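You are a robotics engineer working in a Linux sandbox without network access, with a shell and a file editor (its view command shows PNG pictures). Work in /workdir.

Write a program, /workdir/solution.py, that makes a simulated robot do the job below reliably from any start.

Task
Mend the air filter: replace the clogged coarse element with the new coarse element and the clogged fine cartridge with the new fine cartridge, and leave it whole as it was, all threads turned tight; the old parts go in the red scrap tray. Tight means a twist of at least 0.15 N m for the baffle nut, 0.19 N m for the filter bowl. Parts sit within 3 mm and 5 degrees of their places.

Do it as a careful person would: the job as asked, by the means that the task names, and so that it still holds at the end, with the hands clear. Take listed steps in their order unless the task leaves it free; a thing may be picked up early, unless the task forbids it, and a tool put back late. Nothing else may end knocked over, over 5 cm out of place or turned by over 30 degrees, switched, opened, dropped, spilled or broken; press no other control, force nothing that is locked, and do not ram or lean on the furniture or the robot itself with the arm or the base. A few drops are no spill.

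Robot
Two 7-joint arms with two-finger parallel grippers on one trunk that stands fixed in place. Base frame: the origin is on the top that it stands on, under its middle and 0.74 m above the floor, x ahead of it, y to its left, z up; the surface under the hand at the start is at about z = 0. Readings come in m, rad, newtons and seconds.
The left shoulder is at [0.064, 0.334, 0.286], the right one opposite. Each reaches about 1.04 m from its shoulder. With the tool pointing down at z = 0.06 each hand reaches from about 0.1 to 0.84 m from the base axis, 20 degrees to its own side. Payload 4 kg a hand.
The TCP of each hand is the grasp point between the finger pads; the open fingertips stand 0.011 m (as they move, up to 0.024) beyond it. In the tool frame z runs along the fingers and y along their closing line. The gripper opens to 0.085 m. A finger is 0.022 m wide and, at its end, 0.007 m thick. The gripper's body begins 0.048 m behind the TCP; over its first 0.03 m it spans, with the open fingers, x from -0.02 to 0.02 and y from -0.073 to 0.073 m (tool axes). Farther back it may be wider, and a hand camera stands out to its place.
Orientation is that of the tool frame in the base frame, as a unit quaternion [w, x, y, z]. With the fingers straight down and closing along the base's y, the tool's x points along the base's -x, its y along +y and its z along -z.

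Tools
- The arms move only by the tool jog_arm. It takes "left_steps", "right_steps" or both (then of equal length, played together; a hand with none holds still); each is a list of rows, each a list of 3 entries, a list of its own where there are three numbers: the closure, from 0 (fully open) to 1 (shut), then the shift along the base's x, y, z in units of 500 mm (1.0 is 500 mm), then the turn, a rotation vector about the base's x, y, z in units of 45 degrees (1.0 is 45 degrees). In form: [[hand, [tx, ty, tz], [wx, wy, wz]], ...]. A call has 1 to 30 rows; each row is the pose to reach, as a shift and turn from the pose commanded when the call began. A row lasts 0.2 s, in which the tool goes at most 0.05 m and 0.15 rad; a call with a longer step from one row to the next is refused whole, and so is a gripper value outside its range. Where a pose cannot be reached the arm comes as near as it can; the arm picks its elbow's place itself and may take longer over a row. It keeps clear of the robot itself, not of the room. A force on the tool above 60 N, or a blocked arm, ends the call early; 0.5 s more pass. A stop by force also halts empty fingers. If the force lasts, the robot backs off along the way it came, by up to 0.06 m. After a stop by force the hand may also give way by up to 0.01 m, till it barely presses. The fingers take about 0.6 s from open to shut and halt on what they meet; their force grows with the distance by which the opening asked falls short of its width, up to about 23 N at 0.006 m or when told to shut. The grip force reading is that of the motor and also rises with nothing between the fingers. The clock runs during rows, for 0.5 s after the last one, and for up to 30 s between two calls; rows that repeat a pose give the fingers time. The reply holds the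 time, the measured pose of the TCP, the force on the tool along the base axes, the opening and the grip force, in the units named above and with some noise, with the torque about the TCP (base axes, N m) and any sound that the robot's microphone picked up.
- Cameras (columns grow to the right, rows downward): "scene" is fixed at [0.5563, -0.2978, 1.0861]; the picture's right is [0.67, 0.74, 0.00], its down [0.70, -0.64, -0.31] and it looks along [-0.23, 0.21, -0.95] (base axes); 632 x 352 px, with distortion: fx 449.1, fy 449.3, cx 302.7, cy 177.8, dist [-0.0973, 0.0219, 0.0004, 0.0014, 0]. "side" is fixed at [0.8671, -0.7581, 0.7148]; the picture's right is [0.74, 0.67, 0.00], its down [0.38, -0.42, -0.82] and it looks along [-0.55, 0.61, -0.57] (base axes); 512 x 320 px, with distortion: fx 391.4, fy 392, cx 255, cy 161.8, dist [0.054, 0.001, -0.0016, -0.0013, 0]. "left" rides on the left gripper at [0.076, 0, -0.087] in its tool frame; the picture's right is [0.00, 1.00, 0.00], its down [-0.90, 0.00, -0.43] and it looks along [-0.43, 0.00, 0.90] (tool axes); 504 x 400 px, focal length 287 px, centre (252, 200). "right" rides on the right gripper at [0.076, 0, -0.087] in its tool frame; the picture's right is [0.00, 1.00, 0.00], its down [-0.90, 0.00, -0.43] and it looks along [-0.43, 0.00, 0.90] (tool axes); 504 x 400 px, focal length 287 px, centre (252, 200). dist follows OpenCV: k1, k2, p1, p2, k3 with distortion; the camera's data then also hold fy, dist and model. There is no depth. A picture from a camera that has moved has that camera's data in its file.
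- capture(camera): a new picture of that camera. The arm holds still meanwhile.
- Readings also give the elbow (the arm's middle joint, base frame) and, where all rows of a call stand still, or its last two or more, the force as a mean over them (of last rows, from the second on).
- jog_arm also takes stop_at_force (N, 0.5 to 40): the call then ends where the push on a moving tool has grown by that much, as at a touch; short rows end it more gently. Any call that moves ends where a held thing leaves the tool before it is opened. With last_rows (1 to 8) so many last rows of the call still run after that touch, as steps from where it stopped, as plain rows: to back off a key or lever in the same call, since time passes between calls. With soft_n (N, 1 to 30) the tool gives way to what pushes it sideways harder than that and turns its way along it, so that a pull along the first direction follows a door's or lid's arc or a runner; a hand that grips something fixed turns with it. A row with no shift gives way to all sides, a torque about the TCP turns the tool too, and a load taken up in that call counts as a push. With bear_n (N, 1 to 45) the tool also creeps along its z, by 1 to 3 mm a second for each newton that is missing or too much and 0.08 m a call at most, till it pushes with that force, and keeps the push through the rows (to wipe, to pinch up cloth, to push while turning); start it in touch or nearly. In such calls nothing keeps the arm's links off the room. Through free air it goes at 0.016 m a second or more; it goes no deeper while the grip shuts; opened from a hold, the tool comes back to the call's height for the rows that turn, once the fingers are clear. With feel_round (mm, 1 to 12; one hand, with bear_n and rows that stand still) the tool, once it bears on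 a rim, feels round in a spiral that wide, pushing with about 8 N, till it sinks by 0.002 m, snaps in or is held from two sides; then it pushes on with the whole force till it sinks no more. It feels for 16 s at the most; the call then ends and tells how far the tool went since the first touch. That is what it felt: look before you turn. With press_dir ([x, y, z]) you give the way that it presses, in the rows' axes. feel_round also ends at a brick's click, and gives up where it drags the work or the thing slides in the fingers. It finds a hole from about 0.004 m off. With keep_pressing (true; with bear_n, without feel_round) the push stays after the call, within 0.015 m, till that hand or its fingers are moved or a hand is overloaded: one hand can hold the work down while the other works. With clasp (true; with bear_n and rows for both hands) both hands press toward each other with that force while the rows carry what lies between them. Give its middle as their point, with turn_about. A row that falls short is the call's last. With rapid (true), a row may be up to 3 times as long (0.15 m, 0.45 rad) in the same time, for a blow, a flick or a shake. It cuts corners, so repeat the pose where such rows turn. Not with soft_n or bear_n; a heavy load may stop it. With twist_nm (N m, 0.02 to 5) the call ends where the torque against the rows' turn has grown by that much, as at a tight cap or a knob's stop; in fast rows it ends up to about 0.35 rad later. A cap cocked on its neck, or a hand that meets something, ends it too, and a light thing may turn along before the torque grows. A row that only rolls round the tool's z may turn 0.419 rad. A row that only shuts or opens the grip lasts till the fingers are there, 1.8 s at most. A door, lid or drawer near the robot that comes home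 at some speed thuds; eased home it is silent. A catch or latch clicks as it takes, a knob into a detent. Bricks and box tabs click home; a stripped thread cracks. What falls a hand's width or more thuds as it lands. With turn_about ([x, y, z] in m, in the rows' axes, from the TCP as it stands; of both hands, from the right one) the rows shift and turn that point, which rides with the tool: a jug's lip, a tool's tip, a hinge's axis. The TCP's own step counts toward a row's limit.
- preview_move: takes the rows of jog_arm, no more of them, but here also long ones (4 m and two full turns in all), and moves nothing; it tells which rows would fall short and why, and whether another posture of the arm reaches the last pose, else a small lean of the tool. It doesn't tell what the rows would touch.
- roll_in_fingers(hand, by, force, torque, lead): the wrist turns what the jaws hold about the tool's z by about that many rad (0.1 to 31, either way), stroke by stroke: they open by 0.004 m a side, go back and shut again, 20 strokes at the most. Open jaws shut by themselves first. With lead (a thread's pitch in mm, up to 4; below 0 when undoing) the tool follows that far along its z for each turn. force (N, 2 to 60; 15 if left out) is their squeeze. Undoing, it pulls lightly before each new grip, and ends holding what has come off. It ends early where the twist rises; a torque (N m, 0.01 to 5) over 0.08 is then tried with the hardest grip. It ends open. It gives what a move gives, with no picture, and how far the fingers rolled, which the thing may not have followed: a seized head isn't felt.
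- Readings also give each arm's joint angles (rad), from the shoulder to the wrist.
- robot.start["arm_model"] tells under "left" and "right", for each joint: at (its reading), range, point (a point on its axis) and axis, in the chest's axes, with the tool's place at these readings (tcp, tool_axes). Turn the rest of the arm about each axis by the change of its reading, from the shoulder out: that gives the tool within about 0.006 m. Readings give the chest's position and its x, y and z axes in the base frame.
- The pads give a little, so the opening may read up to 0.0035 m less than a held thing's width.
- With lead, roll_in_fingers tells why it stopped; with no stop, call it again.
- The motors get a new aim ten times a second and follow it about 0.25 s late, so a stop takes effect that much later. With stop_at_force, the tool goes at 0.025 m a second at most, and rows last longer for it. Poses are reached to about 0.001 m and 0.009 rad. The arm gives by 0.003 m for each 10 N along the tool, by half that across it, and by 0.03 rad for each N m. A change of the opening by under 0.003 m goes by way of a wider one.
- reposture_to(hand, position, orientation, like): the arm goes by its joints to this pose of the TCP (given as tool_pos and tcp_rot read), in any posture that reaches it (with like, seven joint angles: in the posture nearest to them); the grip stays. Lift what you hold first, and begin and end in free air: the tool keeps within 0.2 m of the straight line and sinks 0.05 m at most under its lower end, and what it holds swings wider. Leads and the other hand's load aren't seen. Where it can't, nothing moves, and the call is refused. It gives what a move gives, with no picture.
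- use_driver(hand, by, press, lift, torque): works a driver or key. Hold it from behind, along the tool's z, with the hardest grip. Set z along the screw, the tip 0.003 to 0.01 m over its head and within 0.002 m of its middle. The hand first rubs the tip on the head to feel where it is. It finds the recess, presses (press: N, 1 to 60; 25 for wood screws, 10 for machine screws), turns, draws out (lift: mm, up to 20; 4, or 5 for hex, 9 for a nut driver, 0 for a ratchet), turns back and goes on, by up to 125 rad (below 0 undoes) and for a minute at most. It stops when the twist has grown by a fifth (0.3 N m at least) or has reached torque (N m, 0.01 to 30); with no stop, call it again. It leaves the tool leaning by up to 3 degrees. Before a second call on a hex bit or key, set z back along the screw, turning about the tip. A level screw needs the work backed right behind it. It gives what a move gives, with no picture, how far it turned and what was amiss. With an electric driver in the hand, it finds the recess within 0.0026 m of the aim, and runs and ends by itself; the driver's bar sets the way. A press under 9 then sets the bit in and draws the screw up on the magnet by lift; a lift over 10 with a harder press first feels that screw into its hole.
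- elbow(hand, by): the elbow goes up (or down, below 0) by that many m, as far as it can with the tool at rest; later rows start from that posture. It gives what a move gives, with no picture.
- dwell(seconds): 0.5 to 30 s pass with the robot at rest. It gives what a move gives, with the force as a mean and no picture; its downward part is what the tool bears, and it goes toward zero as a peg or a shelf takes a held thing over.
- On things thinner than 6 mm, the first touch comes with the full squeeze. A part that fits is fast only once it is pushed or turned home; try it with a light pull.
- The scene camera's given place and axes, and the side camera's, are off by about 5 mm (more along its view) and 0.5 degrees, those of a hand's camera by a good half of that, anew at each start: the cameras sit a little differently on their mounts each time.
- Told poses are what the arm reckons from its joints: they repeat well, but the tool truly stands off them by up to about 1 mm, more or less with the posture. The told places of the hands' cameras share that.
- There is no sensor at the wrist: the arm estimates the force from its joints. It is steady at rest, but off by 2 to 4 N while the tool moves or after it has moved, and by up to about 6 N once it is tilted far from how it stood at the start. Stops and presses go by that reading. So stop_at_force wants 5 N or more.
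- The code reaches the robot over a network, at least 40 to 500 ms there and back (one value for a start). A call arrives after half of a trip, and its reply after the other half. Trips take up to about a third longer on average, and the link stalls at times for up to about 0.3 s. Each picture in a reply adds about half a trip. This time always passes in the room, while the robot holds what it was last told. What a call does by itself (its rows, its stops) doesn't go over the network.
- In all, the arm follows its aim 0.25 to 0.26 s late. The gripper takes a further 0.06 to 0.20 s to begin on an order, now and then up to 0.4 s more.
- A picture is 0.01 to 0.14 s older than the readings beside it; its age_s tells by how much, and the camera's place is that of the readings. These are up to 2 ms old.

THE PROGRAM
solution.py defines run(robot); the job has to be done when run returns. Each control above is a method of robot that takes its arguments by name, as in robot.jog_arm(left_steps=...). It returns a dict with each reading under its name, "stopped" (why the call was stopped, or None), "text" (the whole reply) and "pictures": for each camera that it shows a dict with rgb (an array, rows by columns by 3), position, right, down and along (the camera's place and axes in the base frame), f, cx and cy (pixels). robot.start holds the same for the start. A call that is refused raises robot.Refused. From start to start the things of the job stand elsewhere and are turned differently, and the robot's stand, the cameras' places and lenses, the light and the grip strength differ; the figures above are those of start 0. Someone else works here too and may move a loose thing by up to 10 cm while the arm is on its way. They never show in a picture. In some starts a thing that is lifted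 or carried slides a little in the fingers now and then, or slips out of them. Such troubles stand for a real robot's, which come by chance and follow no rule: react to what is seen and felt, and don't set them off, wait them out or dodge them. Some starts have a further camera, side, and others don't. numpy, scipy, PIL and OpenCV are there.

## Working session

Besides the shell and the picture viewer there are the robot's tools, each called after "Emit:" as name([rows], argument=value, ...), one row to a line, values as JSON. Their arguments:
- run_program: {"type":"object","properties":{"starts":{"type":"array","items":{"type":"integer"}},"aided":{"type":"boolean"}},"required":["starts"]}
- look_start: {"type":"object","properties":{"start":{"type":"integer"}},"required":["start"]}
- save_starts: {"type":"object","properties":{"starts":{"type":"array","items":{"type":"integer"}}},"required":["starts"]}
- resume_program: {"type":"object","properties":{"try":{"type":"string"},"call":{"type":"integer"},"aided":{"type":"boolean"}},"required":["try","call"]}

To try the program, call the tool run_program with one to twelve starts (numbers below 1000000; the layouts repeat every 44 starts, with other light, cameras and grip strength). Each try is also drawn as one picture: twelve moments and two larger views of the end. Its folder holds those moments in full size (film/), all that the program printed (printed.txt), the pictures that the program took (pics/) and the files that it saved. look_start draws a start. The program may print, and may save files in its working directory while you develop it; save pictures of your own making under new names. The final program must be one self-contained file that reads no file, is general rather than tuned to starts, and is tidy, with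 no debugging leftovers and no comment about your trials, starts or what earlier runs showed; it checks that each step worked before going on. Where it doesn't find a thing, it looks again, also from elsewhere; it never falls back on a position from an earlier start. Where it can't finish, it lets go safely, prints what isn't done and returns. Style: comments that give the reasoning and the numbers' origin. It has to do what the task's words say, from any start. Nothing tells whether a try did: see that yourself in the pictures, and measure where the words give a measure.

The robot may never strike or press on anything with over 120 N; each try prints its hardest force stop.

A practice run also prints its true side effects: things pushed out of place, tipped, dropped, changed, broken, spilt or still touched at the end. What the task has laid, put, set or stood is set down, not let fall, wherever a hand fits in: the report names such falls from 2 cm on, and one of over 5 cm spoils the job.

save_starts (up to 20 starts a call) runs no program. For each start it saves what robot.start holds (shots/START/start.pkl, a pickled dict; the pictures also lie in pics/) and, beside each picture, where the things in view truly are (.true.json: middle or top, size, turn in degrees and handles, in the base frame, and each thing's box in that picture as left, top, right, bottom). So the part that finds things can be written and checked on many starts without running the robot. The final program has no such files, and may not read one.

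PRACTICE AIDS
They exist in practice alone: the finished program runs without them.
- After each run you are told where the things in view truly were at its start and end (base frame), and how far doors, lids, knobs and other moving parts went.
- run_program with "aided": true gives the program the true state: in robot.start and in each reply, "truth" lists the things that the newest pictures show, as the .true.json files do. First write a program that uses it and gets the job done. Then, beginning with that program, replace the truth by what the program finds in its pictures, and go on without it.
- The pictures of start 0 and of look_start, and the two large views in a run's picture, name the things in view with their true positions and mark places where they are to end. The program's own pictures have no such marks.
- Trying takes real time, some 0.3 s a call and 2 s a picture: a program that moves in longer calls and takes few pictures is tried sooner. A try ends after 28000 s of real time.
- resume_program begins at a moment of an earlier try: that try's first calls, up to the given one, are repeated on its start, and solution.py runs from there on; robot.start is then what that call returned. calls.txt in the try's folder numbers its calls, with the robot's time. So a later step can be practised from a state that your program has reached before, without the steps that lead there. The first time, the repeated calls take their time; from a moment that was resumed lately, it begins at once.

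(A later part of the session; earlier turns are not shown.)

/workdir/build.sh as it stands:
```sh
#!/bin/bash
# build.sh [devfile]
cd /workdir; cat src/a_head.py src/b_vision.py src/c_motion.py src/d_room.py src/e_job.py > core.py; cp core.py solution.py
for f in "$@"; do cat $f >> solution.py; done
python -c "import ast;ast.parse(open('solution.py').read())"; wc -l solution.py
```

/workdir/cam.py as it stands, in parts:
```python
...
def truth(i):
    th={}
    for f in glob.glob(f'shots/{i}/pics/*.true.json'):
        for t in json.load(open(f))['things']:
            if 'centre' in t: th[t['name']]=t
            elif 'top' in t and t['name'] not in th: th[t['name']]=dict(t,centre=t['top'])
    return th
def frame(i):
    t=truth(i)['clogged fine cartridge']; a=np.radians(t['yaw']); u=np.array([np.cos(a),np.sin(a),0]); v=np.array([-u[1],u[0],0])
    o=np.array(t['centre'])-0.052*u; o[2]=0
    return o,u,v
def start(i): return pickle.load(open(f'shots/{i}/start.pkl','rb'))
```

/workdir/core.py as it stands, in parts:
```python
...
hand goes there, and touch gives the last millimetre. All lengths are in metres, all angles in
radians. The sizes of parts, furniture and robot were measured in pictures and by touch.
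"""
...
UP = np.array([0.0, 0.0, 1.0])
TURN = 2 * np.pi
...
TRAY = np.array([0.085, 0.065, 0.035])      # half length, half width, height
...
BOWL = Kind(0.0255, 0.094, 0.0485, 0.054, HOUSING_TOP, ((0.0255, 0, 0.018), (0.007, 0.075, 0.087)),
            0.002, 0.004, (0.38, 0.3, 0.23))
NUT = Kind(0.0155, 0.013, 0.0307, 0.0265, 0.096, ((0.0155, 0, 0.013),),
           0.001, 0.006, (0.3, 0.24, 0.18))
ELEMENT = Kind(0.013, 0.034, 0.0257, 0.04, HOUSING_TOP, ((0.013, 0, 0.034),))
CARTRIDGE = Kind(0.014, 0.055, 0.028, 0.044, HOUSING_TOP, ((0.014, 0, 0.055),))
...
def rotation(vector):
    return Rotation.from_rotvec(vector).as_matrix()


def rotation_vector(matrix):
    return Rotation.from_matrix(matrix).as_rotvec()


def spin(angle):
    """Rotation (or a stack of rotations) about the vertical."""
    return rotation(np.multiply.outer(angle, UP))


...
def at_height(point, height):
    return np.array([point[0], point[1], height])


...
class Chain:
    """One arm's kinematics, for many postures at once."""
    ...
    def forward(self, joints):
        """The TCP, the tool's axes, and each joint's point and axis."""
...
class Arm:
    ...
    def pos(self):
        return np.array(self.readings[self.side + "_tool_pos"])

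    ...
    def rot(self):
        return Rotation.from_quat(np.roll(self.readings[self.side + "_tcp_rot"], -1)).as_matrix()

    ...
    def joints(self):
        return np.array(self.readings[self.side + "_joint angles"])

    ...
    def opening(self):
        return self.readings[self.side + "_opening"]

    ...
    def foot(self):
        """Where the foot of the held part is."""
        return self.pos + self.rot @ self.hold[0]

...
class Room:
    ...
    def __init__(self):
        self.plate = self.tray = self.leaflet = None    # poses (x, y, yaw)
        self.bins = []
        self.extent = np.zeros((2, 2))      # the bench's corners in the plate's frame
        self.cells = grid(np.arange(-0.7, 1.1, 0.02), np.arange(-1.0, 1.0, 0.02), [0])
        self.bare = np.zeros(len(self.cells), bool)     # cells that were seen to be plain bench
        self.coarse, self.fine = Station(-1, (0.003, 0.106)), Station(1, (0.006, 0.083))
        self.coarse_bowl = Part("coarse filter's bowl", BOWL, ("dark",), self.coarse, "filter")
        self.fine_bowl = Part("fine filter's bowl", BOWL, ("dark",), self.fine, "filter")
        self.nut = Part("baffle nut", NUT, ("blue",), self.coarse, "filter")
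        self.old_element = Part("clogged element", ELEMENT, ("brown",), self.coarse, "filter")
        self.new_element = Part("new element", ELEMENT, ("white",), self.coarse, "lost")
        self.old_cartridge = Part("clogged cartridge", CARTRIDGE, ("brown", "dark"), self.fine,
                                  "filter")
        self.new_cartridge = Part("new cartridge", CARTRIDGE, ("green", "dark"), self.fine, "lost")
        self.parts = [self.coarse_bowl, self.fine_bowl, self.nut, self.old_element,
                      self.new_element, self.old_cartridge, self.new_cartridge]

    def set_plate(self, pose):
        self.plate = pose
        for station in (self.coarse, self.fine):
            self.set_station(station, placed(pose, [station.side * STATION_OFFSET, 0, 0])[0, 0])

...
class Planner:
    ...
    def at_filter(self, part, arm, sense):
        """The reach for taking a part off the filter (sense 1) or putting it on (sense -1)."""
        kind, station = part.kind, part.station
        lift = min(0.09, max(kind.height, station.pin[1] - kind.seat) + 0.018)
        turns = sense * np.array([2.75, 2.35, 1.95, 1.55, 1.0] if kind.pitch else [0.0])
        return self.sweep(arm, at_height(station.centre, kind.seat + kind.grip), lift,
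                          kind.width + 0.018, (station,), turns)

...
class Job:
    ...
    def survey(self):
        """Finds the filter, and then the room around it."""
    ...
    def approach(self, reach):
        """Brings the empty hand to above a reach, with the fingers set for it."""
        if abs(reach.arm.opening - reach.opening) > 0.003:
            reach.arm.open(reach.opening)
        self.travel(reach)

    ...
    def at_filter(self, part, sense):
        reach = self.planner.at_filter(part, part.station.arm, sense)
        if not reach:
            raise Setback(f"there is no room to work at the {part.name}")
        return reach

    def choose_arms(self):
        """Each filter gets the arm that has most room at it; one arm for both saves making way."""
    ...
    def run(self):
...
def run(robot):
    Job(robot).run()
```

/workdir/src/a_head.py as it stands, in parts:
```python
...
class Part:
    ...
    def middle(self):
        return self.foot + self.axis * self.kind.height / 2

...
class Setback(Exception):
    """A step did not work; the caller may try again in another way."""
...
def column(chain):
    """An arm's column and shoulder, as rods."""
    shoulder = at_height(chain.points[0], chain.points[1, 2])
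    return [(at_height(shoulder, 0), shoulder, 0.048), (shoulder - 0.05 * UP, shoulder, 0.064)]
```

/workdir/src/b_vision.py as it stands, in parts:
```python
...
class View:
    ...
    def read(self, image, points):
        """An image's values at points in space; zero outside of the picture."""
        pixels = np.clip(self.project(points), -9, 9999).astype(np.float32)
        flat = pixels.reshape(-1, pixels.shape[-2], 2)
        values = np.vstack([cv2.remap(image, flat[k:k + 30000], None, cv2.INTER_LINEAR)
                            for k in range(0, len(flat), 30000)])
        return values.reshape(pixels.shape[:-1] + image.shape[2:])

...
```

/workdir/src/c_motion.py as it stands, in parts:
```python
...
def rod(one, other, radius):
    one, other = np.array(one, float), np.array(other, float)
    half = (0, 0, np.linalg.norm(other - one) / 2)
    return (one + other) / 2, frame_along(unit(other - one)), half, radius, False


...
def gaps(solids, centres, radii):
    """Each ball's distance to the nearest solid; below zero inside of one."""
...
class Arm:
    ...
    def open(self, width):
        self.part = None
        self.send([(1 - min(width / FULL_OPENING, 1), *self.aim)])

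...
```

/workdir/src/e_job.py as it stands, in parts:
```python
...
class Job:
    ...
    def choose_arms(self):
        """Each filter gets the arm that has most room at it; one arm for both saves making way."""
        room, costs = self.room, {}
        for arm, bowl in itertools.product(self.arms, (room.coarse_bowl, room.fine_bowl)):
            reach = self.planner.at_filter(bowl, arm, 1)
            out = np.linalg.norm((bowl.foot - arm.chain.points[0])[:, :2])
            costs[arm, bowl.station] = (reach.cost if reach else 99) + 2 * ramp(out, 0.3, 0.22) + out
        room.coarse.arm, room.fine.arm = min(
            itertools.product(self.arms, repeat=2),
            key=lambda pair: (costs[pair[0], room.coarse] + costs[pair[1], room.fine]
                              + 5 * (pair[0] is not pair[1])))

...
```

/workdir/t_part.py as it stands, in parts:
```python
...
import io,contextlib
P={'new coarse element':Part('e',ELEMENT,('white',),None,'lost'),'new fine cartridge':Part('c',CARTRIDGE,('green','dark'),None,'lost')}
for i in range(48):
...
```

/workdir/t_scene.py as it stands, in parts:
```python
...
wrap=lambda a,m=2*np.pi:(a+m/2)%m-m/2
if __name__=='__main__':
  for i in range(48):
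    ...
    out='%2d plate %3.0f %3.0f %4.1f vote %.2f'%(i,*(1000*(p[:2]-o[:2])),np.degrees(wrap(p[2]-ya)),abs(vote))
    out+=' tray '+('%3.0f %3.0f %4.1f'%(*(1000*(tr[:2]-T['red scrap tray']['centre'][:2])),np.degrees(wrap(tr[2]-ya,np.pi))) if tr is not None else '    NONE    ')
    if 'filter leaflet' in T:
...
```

```bash
cd /workdir; cat > mock.py <<'EOF'
import sys,time,traceback,os
os.environ['OMP_NUM_THREADS']='1';os.environ['OPENBLAS_NUM_THREADS']='1'
import numpy as np, cam, core
from core import *
class Refused(Exception): pass
class Mock:
    Refused=Refused
    def __init__(s,i):
        s.start=cam.start(i); s.i=i; s.T=cam.truth(i); s.o,s.u,s.v=cam.frame(i)
        s.ch={h:Chain(s.start,h) for h in('left','right')}
        s.q={h:np.array(s.start[h+'_joint angles']) for h in s.ch}
        s.aim={h:[x[0] for x in s.ch[h].forward(s.q[h])[:2]] for h in s.ch}
        s.op={h:0.085 for h in s.ch}; s.held={h:None for h in s.ch}; s.t=0; s.n=0; s.log=[]; s.maxq3=0; s.repost=0
        C,F=s.o-0.052*s.u,s.o+0.052*s.u
        def P(kind,xy,st,on): return dict(kind=kind,foot=at_height(xy,kind.seat if on else 0),st=st,on=on,rise=0.)
        s.P={"coarse filter's bowl":P(BOWL,C,C,1),"fine filter's bowl":P(BOWL,F,F,1),'baffle nut':P(NUT,C,C,1),'clogged element':P(ELEMENT,C,C,1),'clogged cartridge':P(CARTRIDGE,F,F,1),
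             'new element':P(ELEMENT,s.T['new coarse element']['centre'],C,0),'new cartridge':P(CARTRIDGE,s.T['new fine cartridge']['centre'],F,0)}
        s.tray=np.r_[s.T['red scrap tray']['centre'][:2],np.arctan2(s.u[1],s.u[0])] if 'red scrap tray' in s.T else np.r_[(s.o+0.26*s.u)[:2],np.arctan2(s.u[1],s.u[0])]
    def reply(s,stopped=None):
        r=dict(stopped=stopped,text='',t=s.t); s.n+=1
        for h in s.ch:
            p,R=(x[0] for x in s.ch[h].forward(s.q[h])[:2])
            r[h+'_tool_pos']=p.tolist(); r[h+'_tcp_rot']=np.roll(Rotation.from_matrix(R).as_quat(),1).tolist(); r[h+'_joint angles']=s.q[h].tolist(); r[h+'_opening']=s.op[h]
        return r
    def ik(s,h,pos,rot):
        q=s.q[h].copy(); ch=s.ch[h]
        for _ in range(30):
            t,R,pts,ax=(x[0] for x in ch.forward(q))
            e=np.r_[pos-t,rotation_vector(rot@R.T)]
            if np.abs(e).max()<2e-5: break
            J=np.hstack([np.cross(ax,t-pts),ax]).T
            d=J.T@np.linalg.solve(J@J.T+1e-5*np.eye(6),e); q+=d/max(1,np.abs(d).max()/0.1)
            q=np.clip(q,ch.low,ch.high)
        s.q[h]=q; s.maxq3=max(s.maxq3,abs(q[2]))
    def pose(s,h): return [x[0] for x in s.ch[h].forward(s.q[h])[:2]]
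    def grip(s,h,c):
        want=0.085*(1-c); p,R=s.pose(h)
        if s.held[h]:
            if want>s.held[h][0]['kind'].width: s.held[h]=None
            else: return
        for n,P in s.P.items():
            k=P['kind']; tip=p+0.017*R[:,2]
            if np.linalg.norm((tip-P['foot'])[:2])<0.014 and 0<tip[2]-P['foot'][2]<k.height and want<k.width<s.op[h]+0.001:
                s.held[h]=(P,(P['foot']-p)@R); s.op[h]=k.width; return
        s.op[h]=want
    def support(s,P):
        f=P['foot']
        if np.linalg.norm((f-P['st'])[:2])<0.01: return P['kind'].seat+P['kind'].travel
        return 0.004 if (np.abs(((f-at_height(s.tray,0))@spin(s.tray[2]))[:2])<TRAY[:2]).all() else 0
    def jog_arm(s,left_steps=None,right_steps=None,stop_at_force=None,twist_nm=None,bear_n=None,feel_round=None):
        h='left' if left_steps else 'right'; rows=left_steps or right_steps
        if not 1<=len(rows)<=30: raise Refused('rows %d'%len(rows))
        p0,R0=s.aim[h]; lp,lR=p0,R0; tg=[]
        for c,t,w in rows:
            p,R=p0+0.5*np.array(t),rotation(np.array(w)*np.pi/4)@R0; rv=rotation_vector(R@lR.T)
            roll=np.linalg.norm(np.cross(rv,R[:,2]))<0.01
            if np.linalg.norm(p-lp)>0.05 or np.linalg.norm(rv)>(0.419 if roll else 0.15) or not 0<=c<=1: raise Refused('step too long %.3f %.3f'%(np.linalg.norm(p-lp),np.linalg.norm(rv)))
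            tg.append((c,p,R)); lp,lR=p,R
        s.t+=0.8
        for c,p,R in tg:
            cp,cR=s.pose(h); s.t+=max(0.2,np.linalg.norm(p-cp)/0.025 if stop_at_force else 0); stop=None; o=s.op[h]
            H=s.held[h]
            if H:
                P=H[0]; k=P['kind']; turn=rotation_vector(R@cR.T)[2]; foot=p+R@H[1]
                if k.pitch and np.linalg.norm((foot-P['st'])[:2])<0.01 and not P['on'] and P['foot'][2]<k.seat+k.travel+0.0005 and turn<-0.01: P['on']=1; P['rise']=k.travel
                if k.pitch and P['on']:
                    P['rise']+=turn*k.pitch/TURN
                    if P['rise']<0:
                        P['rise']=0
                        if twist_nm: stop='the torque grew by the amount asked'
                    if P['rise']>k.travel: P['on']=0
                    p=at_height(p,k.seat+P['rise']-(R@H[1])[2])
                else:
                    P['foot']=foot; z=s.support(P)
                    if foot[2]<z:
                        p=p+(z-foot[2])*UP
                        if stop_at_force: stop='the force on the tool changed by as much as was asked'
                P['foot']=p+R@H[1]
            s.ik(h,p,R); s.grip(h,c); s.t+=abs(s.op[h]-o)*12
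            s.log.append((h,s.q['left'].copy(),s.q['right'].copy()))
            if stop: s.aim[h]=s.pose(h); return s.reply(stop)
        s.aim[h]=[p,R] if np.linalg.norm(s.pose(h)[0]-tg[-1][1])<0.0001 else list(tg[-1][1:])
        return s.reply()
    def reposture_to(s,hand,position,orientation,like):
        s.q[hand]=np.array(like); s.aim[hand]=s.pose(hand); s.t+=5; s.repost+=1
        if s.held[hand]: p,R=s.aim[hand]; s.held[hand][0]['foot']=p+R@s.held[hand][1]
        return s.reply()
    def roll_in_fingers(s,hand,by,force,torque):
        s.grip(hand,1); P=s.held[hand][0]; P['rise']-=by*P['kind'].pitch/TURN; s.t+=16; s.grip(hand,0.3); t=P['rise']<=0; P['rise']=max(P['rise'],0); s.aim[hand]=s.pose(hand)
        return s.reply('the twist at the wrist rose to the torque asked for' if t else None)
    def dwell(s,seconds): s.t+=seconds; return s.reply()
    def capture(s,camera): s.t+=0.5; return dict(pictures={camera:s.start['pictures'][camera]})
class MJob(Job):
    live=False
    def view(s,c,p):
        if not s.live: s.V=getattr(s,'V',{}); s.V[c]=super().view(c,p)
        return s.V[c]
    def prepare(s):
        s.survey(); s.live=True; m=s.robot; r=s.room
        s.seen=(r.tray is not None,r.new_element.place,r.new_cartridge.place,r.leaflet is not None,len(r.bins),r.extent.round(2).tolist())
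        s.perr=np.r_[1000*(r.plate[:2]-m.o[:2]),np.degrees((r.plate[2]-np.arctan2(m.u[1],m.u[0])+np.pi)%TURN-np.pi)].round()
        r.set_plate(np.r_[m.o[:2],np.arctan2(m.u[1],m.u[0])])
        s.choose_arms(); s.approach(s.at_filter(r.coarse_bowl,1)); s.spot_tray(0)
        for p in (r.new_element,r.new_cartridge): s.spot_part(p,0)
    def spot_tray(s,v):
        if not s.live: return super().spot_tray(v)
        s.room.tray=s.robot.tray.copy(); return True
    def spot_part(s,part,v,near=None,needed=0.62):
        if not s.live: return super().spot_part(part,v,near,needed)
        part.foot=s.robot.P[part.name]['foot'].copy(); part.axis=UP; part.place='bench'; return True
    def attempt(s,step,*a):
        t=s.robot.t; c=time.process_time(); ok=super().attempt(step,*a); s.times=getattr(s,'times',[])+[(round(s.robot.t-t),round(time.process_time()-c))]; return ok
if __name__=='__main__':
    for i in eval(sys.argv[1]):
        m=Mock(i); j=MJob(m); c=time.process_time()
        try: j.run()
        except Exception: traceback.print_exc()
        print('==',i,'t %.0f calls %d cpu %.0f q3 %.2f rep %d'%(m.t,m.n,time.process_time()-c,m.maxq3,m.repost),[x.arm and x.arm.side for x in (j.room.coarse,j.room.fine)],getattr(j,'perr',0),getattr(j,'seen',0),getattr(j,'times',0) if len(sys.argv)>2 else '',flush=True)
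EOF
./build.sh; python mock.py '[0]' v 2>&1 | tail -30
```

```text
1737 solution.py
  File "/workdir/mock.py", line 112, in attempt
    t=s.robot.t; c=time.process_time(); ok=super().attempt(step,*a); s.times=getattr(s,'times',[])+[(round(s.robot.t-t),round(time.process_time()-c))]; return ok
                                           ~~~~~~~~~~~~~~~^^^^^^^^^
  File "/workdir/core.py", line 1707, in attempt
    step(*arguments)
    ~~~~^^^^^^^^^^^^
  File "/workdir/mock.py", line 103, in prepare
    s.choose_arms(); s.approach(s.at_filter(r.coarse_bowl,1)); s.spot_tray(0)
    ~~~~~~~~~~~~~^^
  File "/workdir/core.py", line 1471, in choose_arms
    reach = self.planner.at_filter(bowl, arm, 1)
  File "/workdir/core.py", line 1006, in at_filter
    return self.sweep(arm, at_height(station.centre, kind.seat + kind.grip), lift,
           ~~~~~~~~~~^^^^^^^^^^^^^^^^^^^^^^^^^^^^^^^^^^^^^^^^^^^^^^^^^^^^^^^^^^^^^
                      kind.width + 0.018, (station,), turns)
                      ^^^^^^^^^^^^^^^^^^^^^^^^^^^^^^^^^^^^^^
  File "/workdir/core.py", line 989, in sweep
    postures, cost = self.rate(arm, pos, rot, lift, np.vstack([hand_balls(opening), *load]), skip)
                     ~~~~~~~~~^^^^^^^^^^^^^^^^^^^^^^^^^^^^^^^^^^^^^^^^^^^^^^^^^^^^^^^^^^^^^^^^^^^^
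  File "/workdir/core.py", line 979, in rate
    for value in arm.clearance(way, on_hand, self.solids(arm, skip)))
                 ~~~~~~~~~~~~~^^^^^^^^^^^^^^^^^^^^^^^^^^^^^^^^^^^^^^
  File "/workdir/core.py", line 701, in clearance
    own = gaps(column(self.chain), centres[:, hand], radii[hand]).min(axis=1)
          ~~~~^^^^^^^^^^^^^^^^^^^^^^^^^^^^^^^^^^^^^^^^^^^^^^^^^^^
  File "/workdir/core.py", line 563, in gaps
    middle, axes, half, pad, is_round = (np.array(item, np.float32) for item in zip(*solids))
    ^^^^^^^^^^^^^^^^^^^^^^^^^^^^^^^^^
ValueError: not enough values to unpack (expected 5, got 3)
== 0 t 0 calls 0 cpu 2 q3 0.00 rep 0 [None, None] [ 1. 11.  0.] (True, 'bench', 'bench', True, 1, [[-0.6, -0.33], [0.6, 0.53]]) 0
```

```bash
cd /workdir; python - <<'EOF'
import re
def sub(f,a,b,n=1):
    s=open(f).read(); assert s.count(a)>=1,(f,a); open(f,'w').write(s.replace(a,b) if n==0 else s.replace(a,b,n))
sub('src/c_motion.py',"own = gaps(column(self.chain), centres[:, hand], radii[hand]).min(axis=1)","own = gaps([rod(*item) for item in column(self.chain)], centres[:, hand], radii[hand]).min(axis=1)")
sub('src/e_job.py',"out = np.linalg.norm((bowl.foot - arm.chain.points[0])[:, :2])","out = np.linalg.norm((bowl.foot - arm.chain.points[0])[:2])")
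EOF
cat > ed.py <<'EOF'
def sub(f,a,b,n=1):
    f='/workdir/src/'+{'a':'a_head','b':'b_vision','c':'c_motion','d':'d_room','e':'e_job'}[f]+'.py'
    s=open(f).read(); assert s.count(a)==n,(f,s.count(a),a); open(f,'w').write(s.replace(a,b))
EOF
./build.sh; python mock.py '[0]' v 2>&1 | tail -30
```

```text
1737 solution.py
Both inserts are replaced, all threads are tight, the old parts are in the tray.
== 0 t 740 calls 303 cpu 54 q3 1.15 rep 10 ['right', 'right'] [ 1. 11.  0.] (True, 'bench', 'bench', True, 1, [[-0.6, -0.33], [0.6, 0.53]]) [(7, 6), (72, 4), (111, 10), (26, 9), (84, 12), (130, 1), (62, 4), (24, 0), (56, 8), (80, 0), (86, 0), (0, 0)]
```

```bash
cd /workdir; cat > dev_log.py <<'EOF'


# ---- DEV
import time as _time, traceback as _tb, sys as _sys
class Spy:
    def __init__(s, robot):
        s._r = robot; s.start = robot.start; s.Refused = robot.Refused; s.f = open('log.txt', 'w'); s.n = 0; s.t = robot.start['t']; s.truth = {}; s.cpu=_time.process_time()
        s.keep(robot.start)
    def keep(s, r):
        for t in r.get('truth', []) or []:
            if 'centre' in t: s.truth[t['name']] = t
    def log(s, *a): print(*a, file=s.f, flush=True)
    def __getattr__(s, name):
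        def f(**k):
            s.n += 1; cpu=_time.process_time()-s.cpu
            who = []; fr = _sys._getframe(1)
            while fr and len(who) < 9:
                if fr.f_code.co_name not in ('call', 'send', 'follow', 'attempt', 'run', '<module>', '<genexpr>'): who.append(fr.f_code.co_name)
                if fr.f_code.co_name=='attempt': break
                fr = fr.f_back
            try: r = getattr(s._r, name)(**k)
            except Exception as e: s.log(s.n, 'REFUSED', name, e); raise
            s.keep(r); s.t = r.get('t', s.t)
            h = k.get('hand') or ('left' if 'left_steps' in k else 'right' if 'right_steps' in k else None)
            out = '%3d %6.1f %s' % (s.n, s.t, '<'.join(who[:4]))
            if cpu>1.5: out+=' cpu%.0f'%cpu
            if h:
                R = Rotation.from_quat(np.roll(r[h + '_tcp_rot'], -1)).as_matrix(); q = r[h + '_joint angles']
                out += ' %s%s p(%.4f %.4f %.4f) y%.2f tl%.3f o%.4f F(%.0f %.0f %.0f) T%.2f q3 %.2f q7 %.2f' % (h[0], '' if name == 'jog_arm' else ':' + name[:4], *r[h + '_tool_pos'], np.arctan2(-R[1, 0], -R[0, 0]), np.arccos(min(1, -R[2, 2])), r[h + '_opening'], *r[h + '_contact_force'], r[h + '_wrist_torque'][2], q[2], q[6])
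                if name=='jog_arm': out+=' n%d'%len(k[h+'_steps'])
            else: out += ' %s %s' % (name, k)
            if r.get('stopped'): out += ' STOP ' + r['stopped'][:70]
            for w in ('short', 'sound', 'felt', 'sank'):
                if w in r.get('text', ''):
                    i = r['text'].find(w); out += ' TXT ' + r['text'][max(0, i - 50):i + 90].replace('\n', ' '); break
            s.log(out); s.cpu=_time.process_time(); return r
        return f
NAMES = {'new element': 'new coarse element', 'new cartridge': 'new fine cartridge', 'clogged element': 'clogged coarse element', 'clogged cartridge': 'clogged fine cartridge', 'baffle nut': 'baffle nut'}
class LJob(Job):
    def spot_part(s, part, views, near=None, needed=0.62):
        ok = super().spot_part(part, views, near, needed); t = s.robot.truth.get(NAMES.get(part.name))
        s.robot.log('   SPOT', part.name, ok, ok and part.middle.round(4), ok and part.axis.round(2), 'err', ok and t and (1000 * (part.middle - t['centre'])).round(1))
        return ok
    def map_room(s, views):
        super().map_room(views); r = s.room
        s.robot.log('   ROOM plate', r.plate.round(4), 'coarse', r.coarse.centre.round(4), 'tray', r.tray, 'leaf', r.leaflet, 'bins', r.bins, r.extent.round(2).tolist())
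    def attempt(s, step, *a):
        s.robot.log('STEP', step.__name__, [p.name for p in a]); return super().attempt(step, *a)
    def recover(s):
        s.robot.log('RECOVER'); return super().recover()
_init = Setback.__init__
def run(robot):
    spy = Spy(robot)
    def init(self, *a): _init(self, *a); spy.log('SETBACK', *a)
    Setback.__init__ = init
    LJob(spy).run(); print('t', round(spy.t), 'calls', spy.n)
EOF
./build.sh dev_log.py; (nice python mock.py 'range(1,44)' > mock1.txt 2>&1 &)
```

```text
1793 solution.py
```

Emit:
run_program(starts=[0], aided=true)

```text
start 0: the program ran to its end; ended at 1015 s after 370 calls; force stops 0; side effects: none; picture: runs/021_start0/film.png
truly, at the start (base frame, m): new coarse element middle [0.127, 0.036, 0.017], turned 44.0 degrees; new fine cartridge middle [0.232, -0.195, 0.028], turned -66.0 degrees; baffle nut middle [0.318, -0.1, 0.102], turned 0.0 degrees; filter bowl middle [0.318, -0.1, 0.109], turned 0.0 degrees; filter bowl middle [0.422, -0.1, 0.109], turned 0.0 degrees; clogged coarse element middle [0.318, -0.1, 0.079], turned 0.0 degrees; clogged fine cartridge middle [0.422, -0.1, 0.09], turned 0.0 degrees; red scrap tray top [0.63, -0.095, 0.004], turned 0.0 degrees; filter leaflet middle [0.405, 0.147, 0.133], turned -6.0 degrees; red scrap tray middle [0.63, -0.095, 0.018], turned 0.0 degrees
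truly, at the end (base frame, m): new coarse element middle [0.318, -0.1, 0.079], turned 73.0 degrees; new fine cartridge middle [0.423, -0.1, 0.09], turned -84.0 degrees; baffle nut middle [0.318, -0.1, 0.102], turned 5.0 degrees; filter bowl middle [0.318, -0.1, 0.109], turned 31.0 degrees; filter bowl middle [0.422, -0.1, 0.109], turned 64.0 degrees; clogged coarse element middle [0.61, -0.1, 0.021], turned -11.0 degrees; clogged fine cartridge middle [0.671, -0.097, 0.032], turned -45.0 degrees; red scrap tray top [0.63, -0.095, 0.004], turned 0.0 degrees; filter leaflet middle [0.405, 0.147, 0.133], turned -6.0 degrees; red scrap tray middle [0.63, -0.095, 0.018], turned 0.0 degrees
Both inserts are replaced, all threads are tight, the old parts are in the tray.
t 1014 calls 370
```

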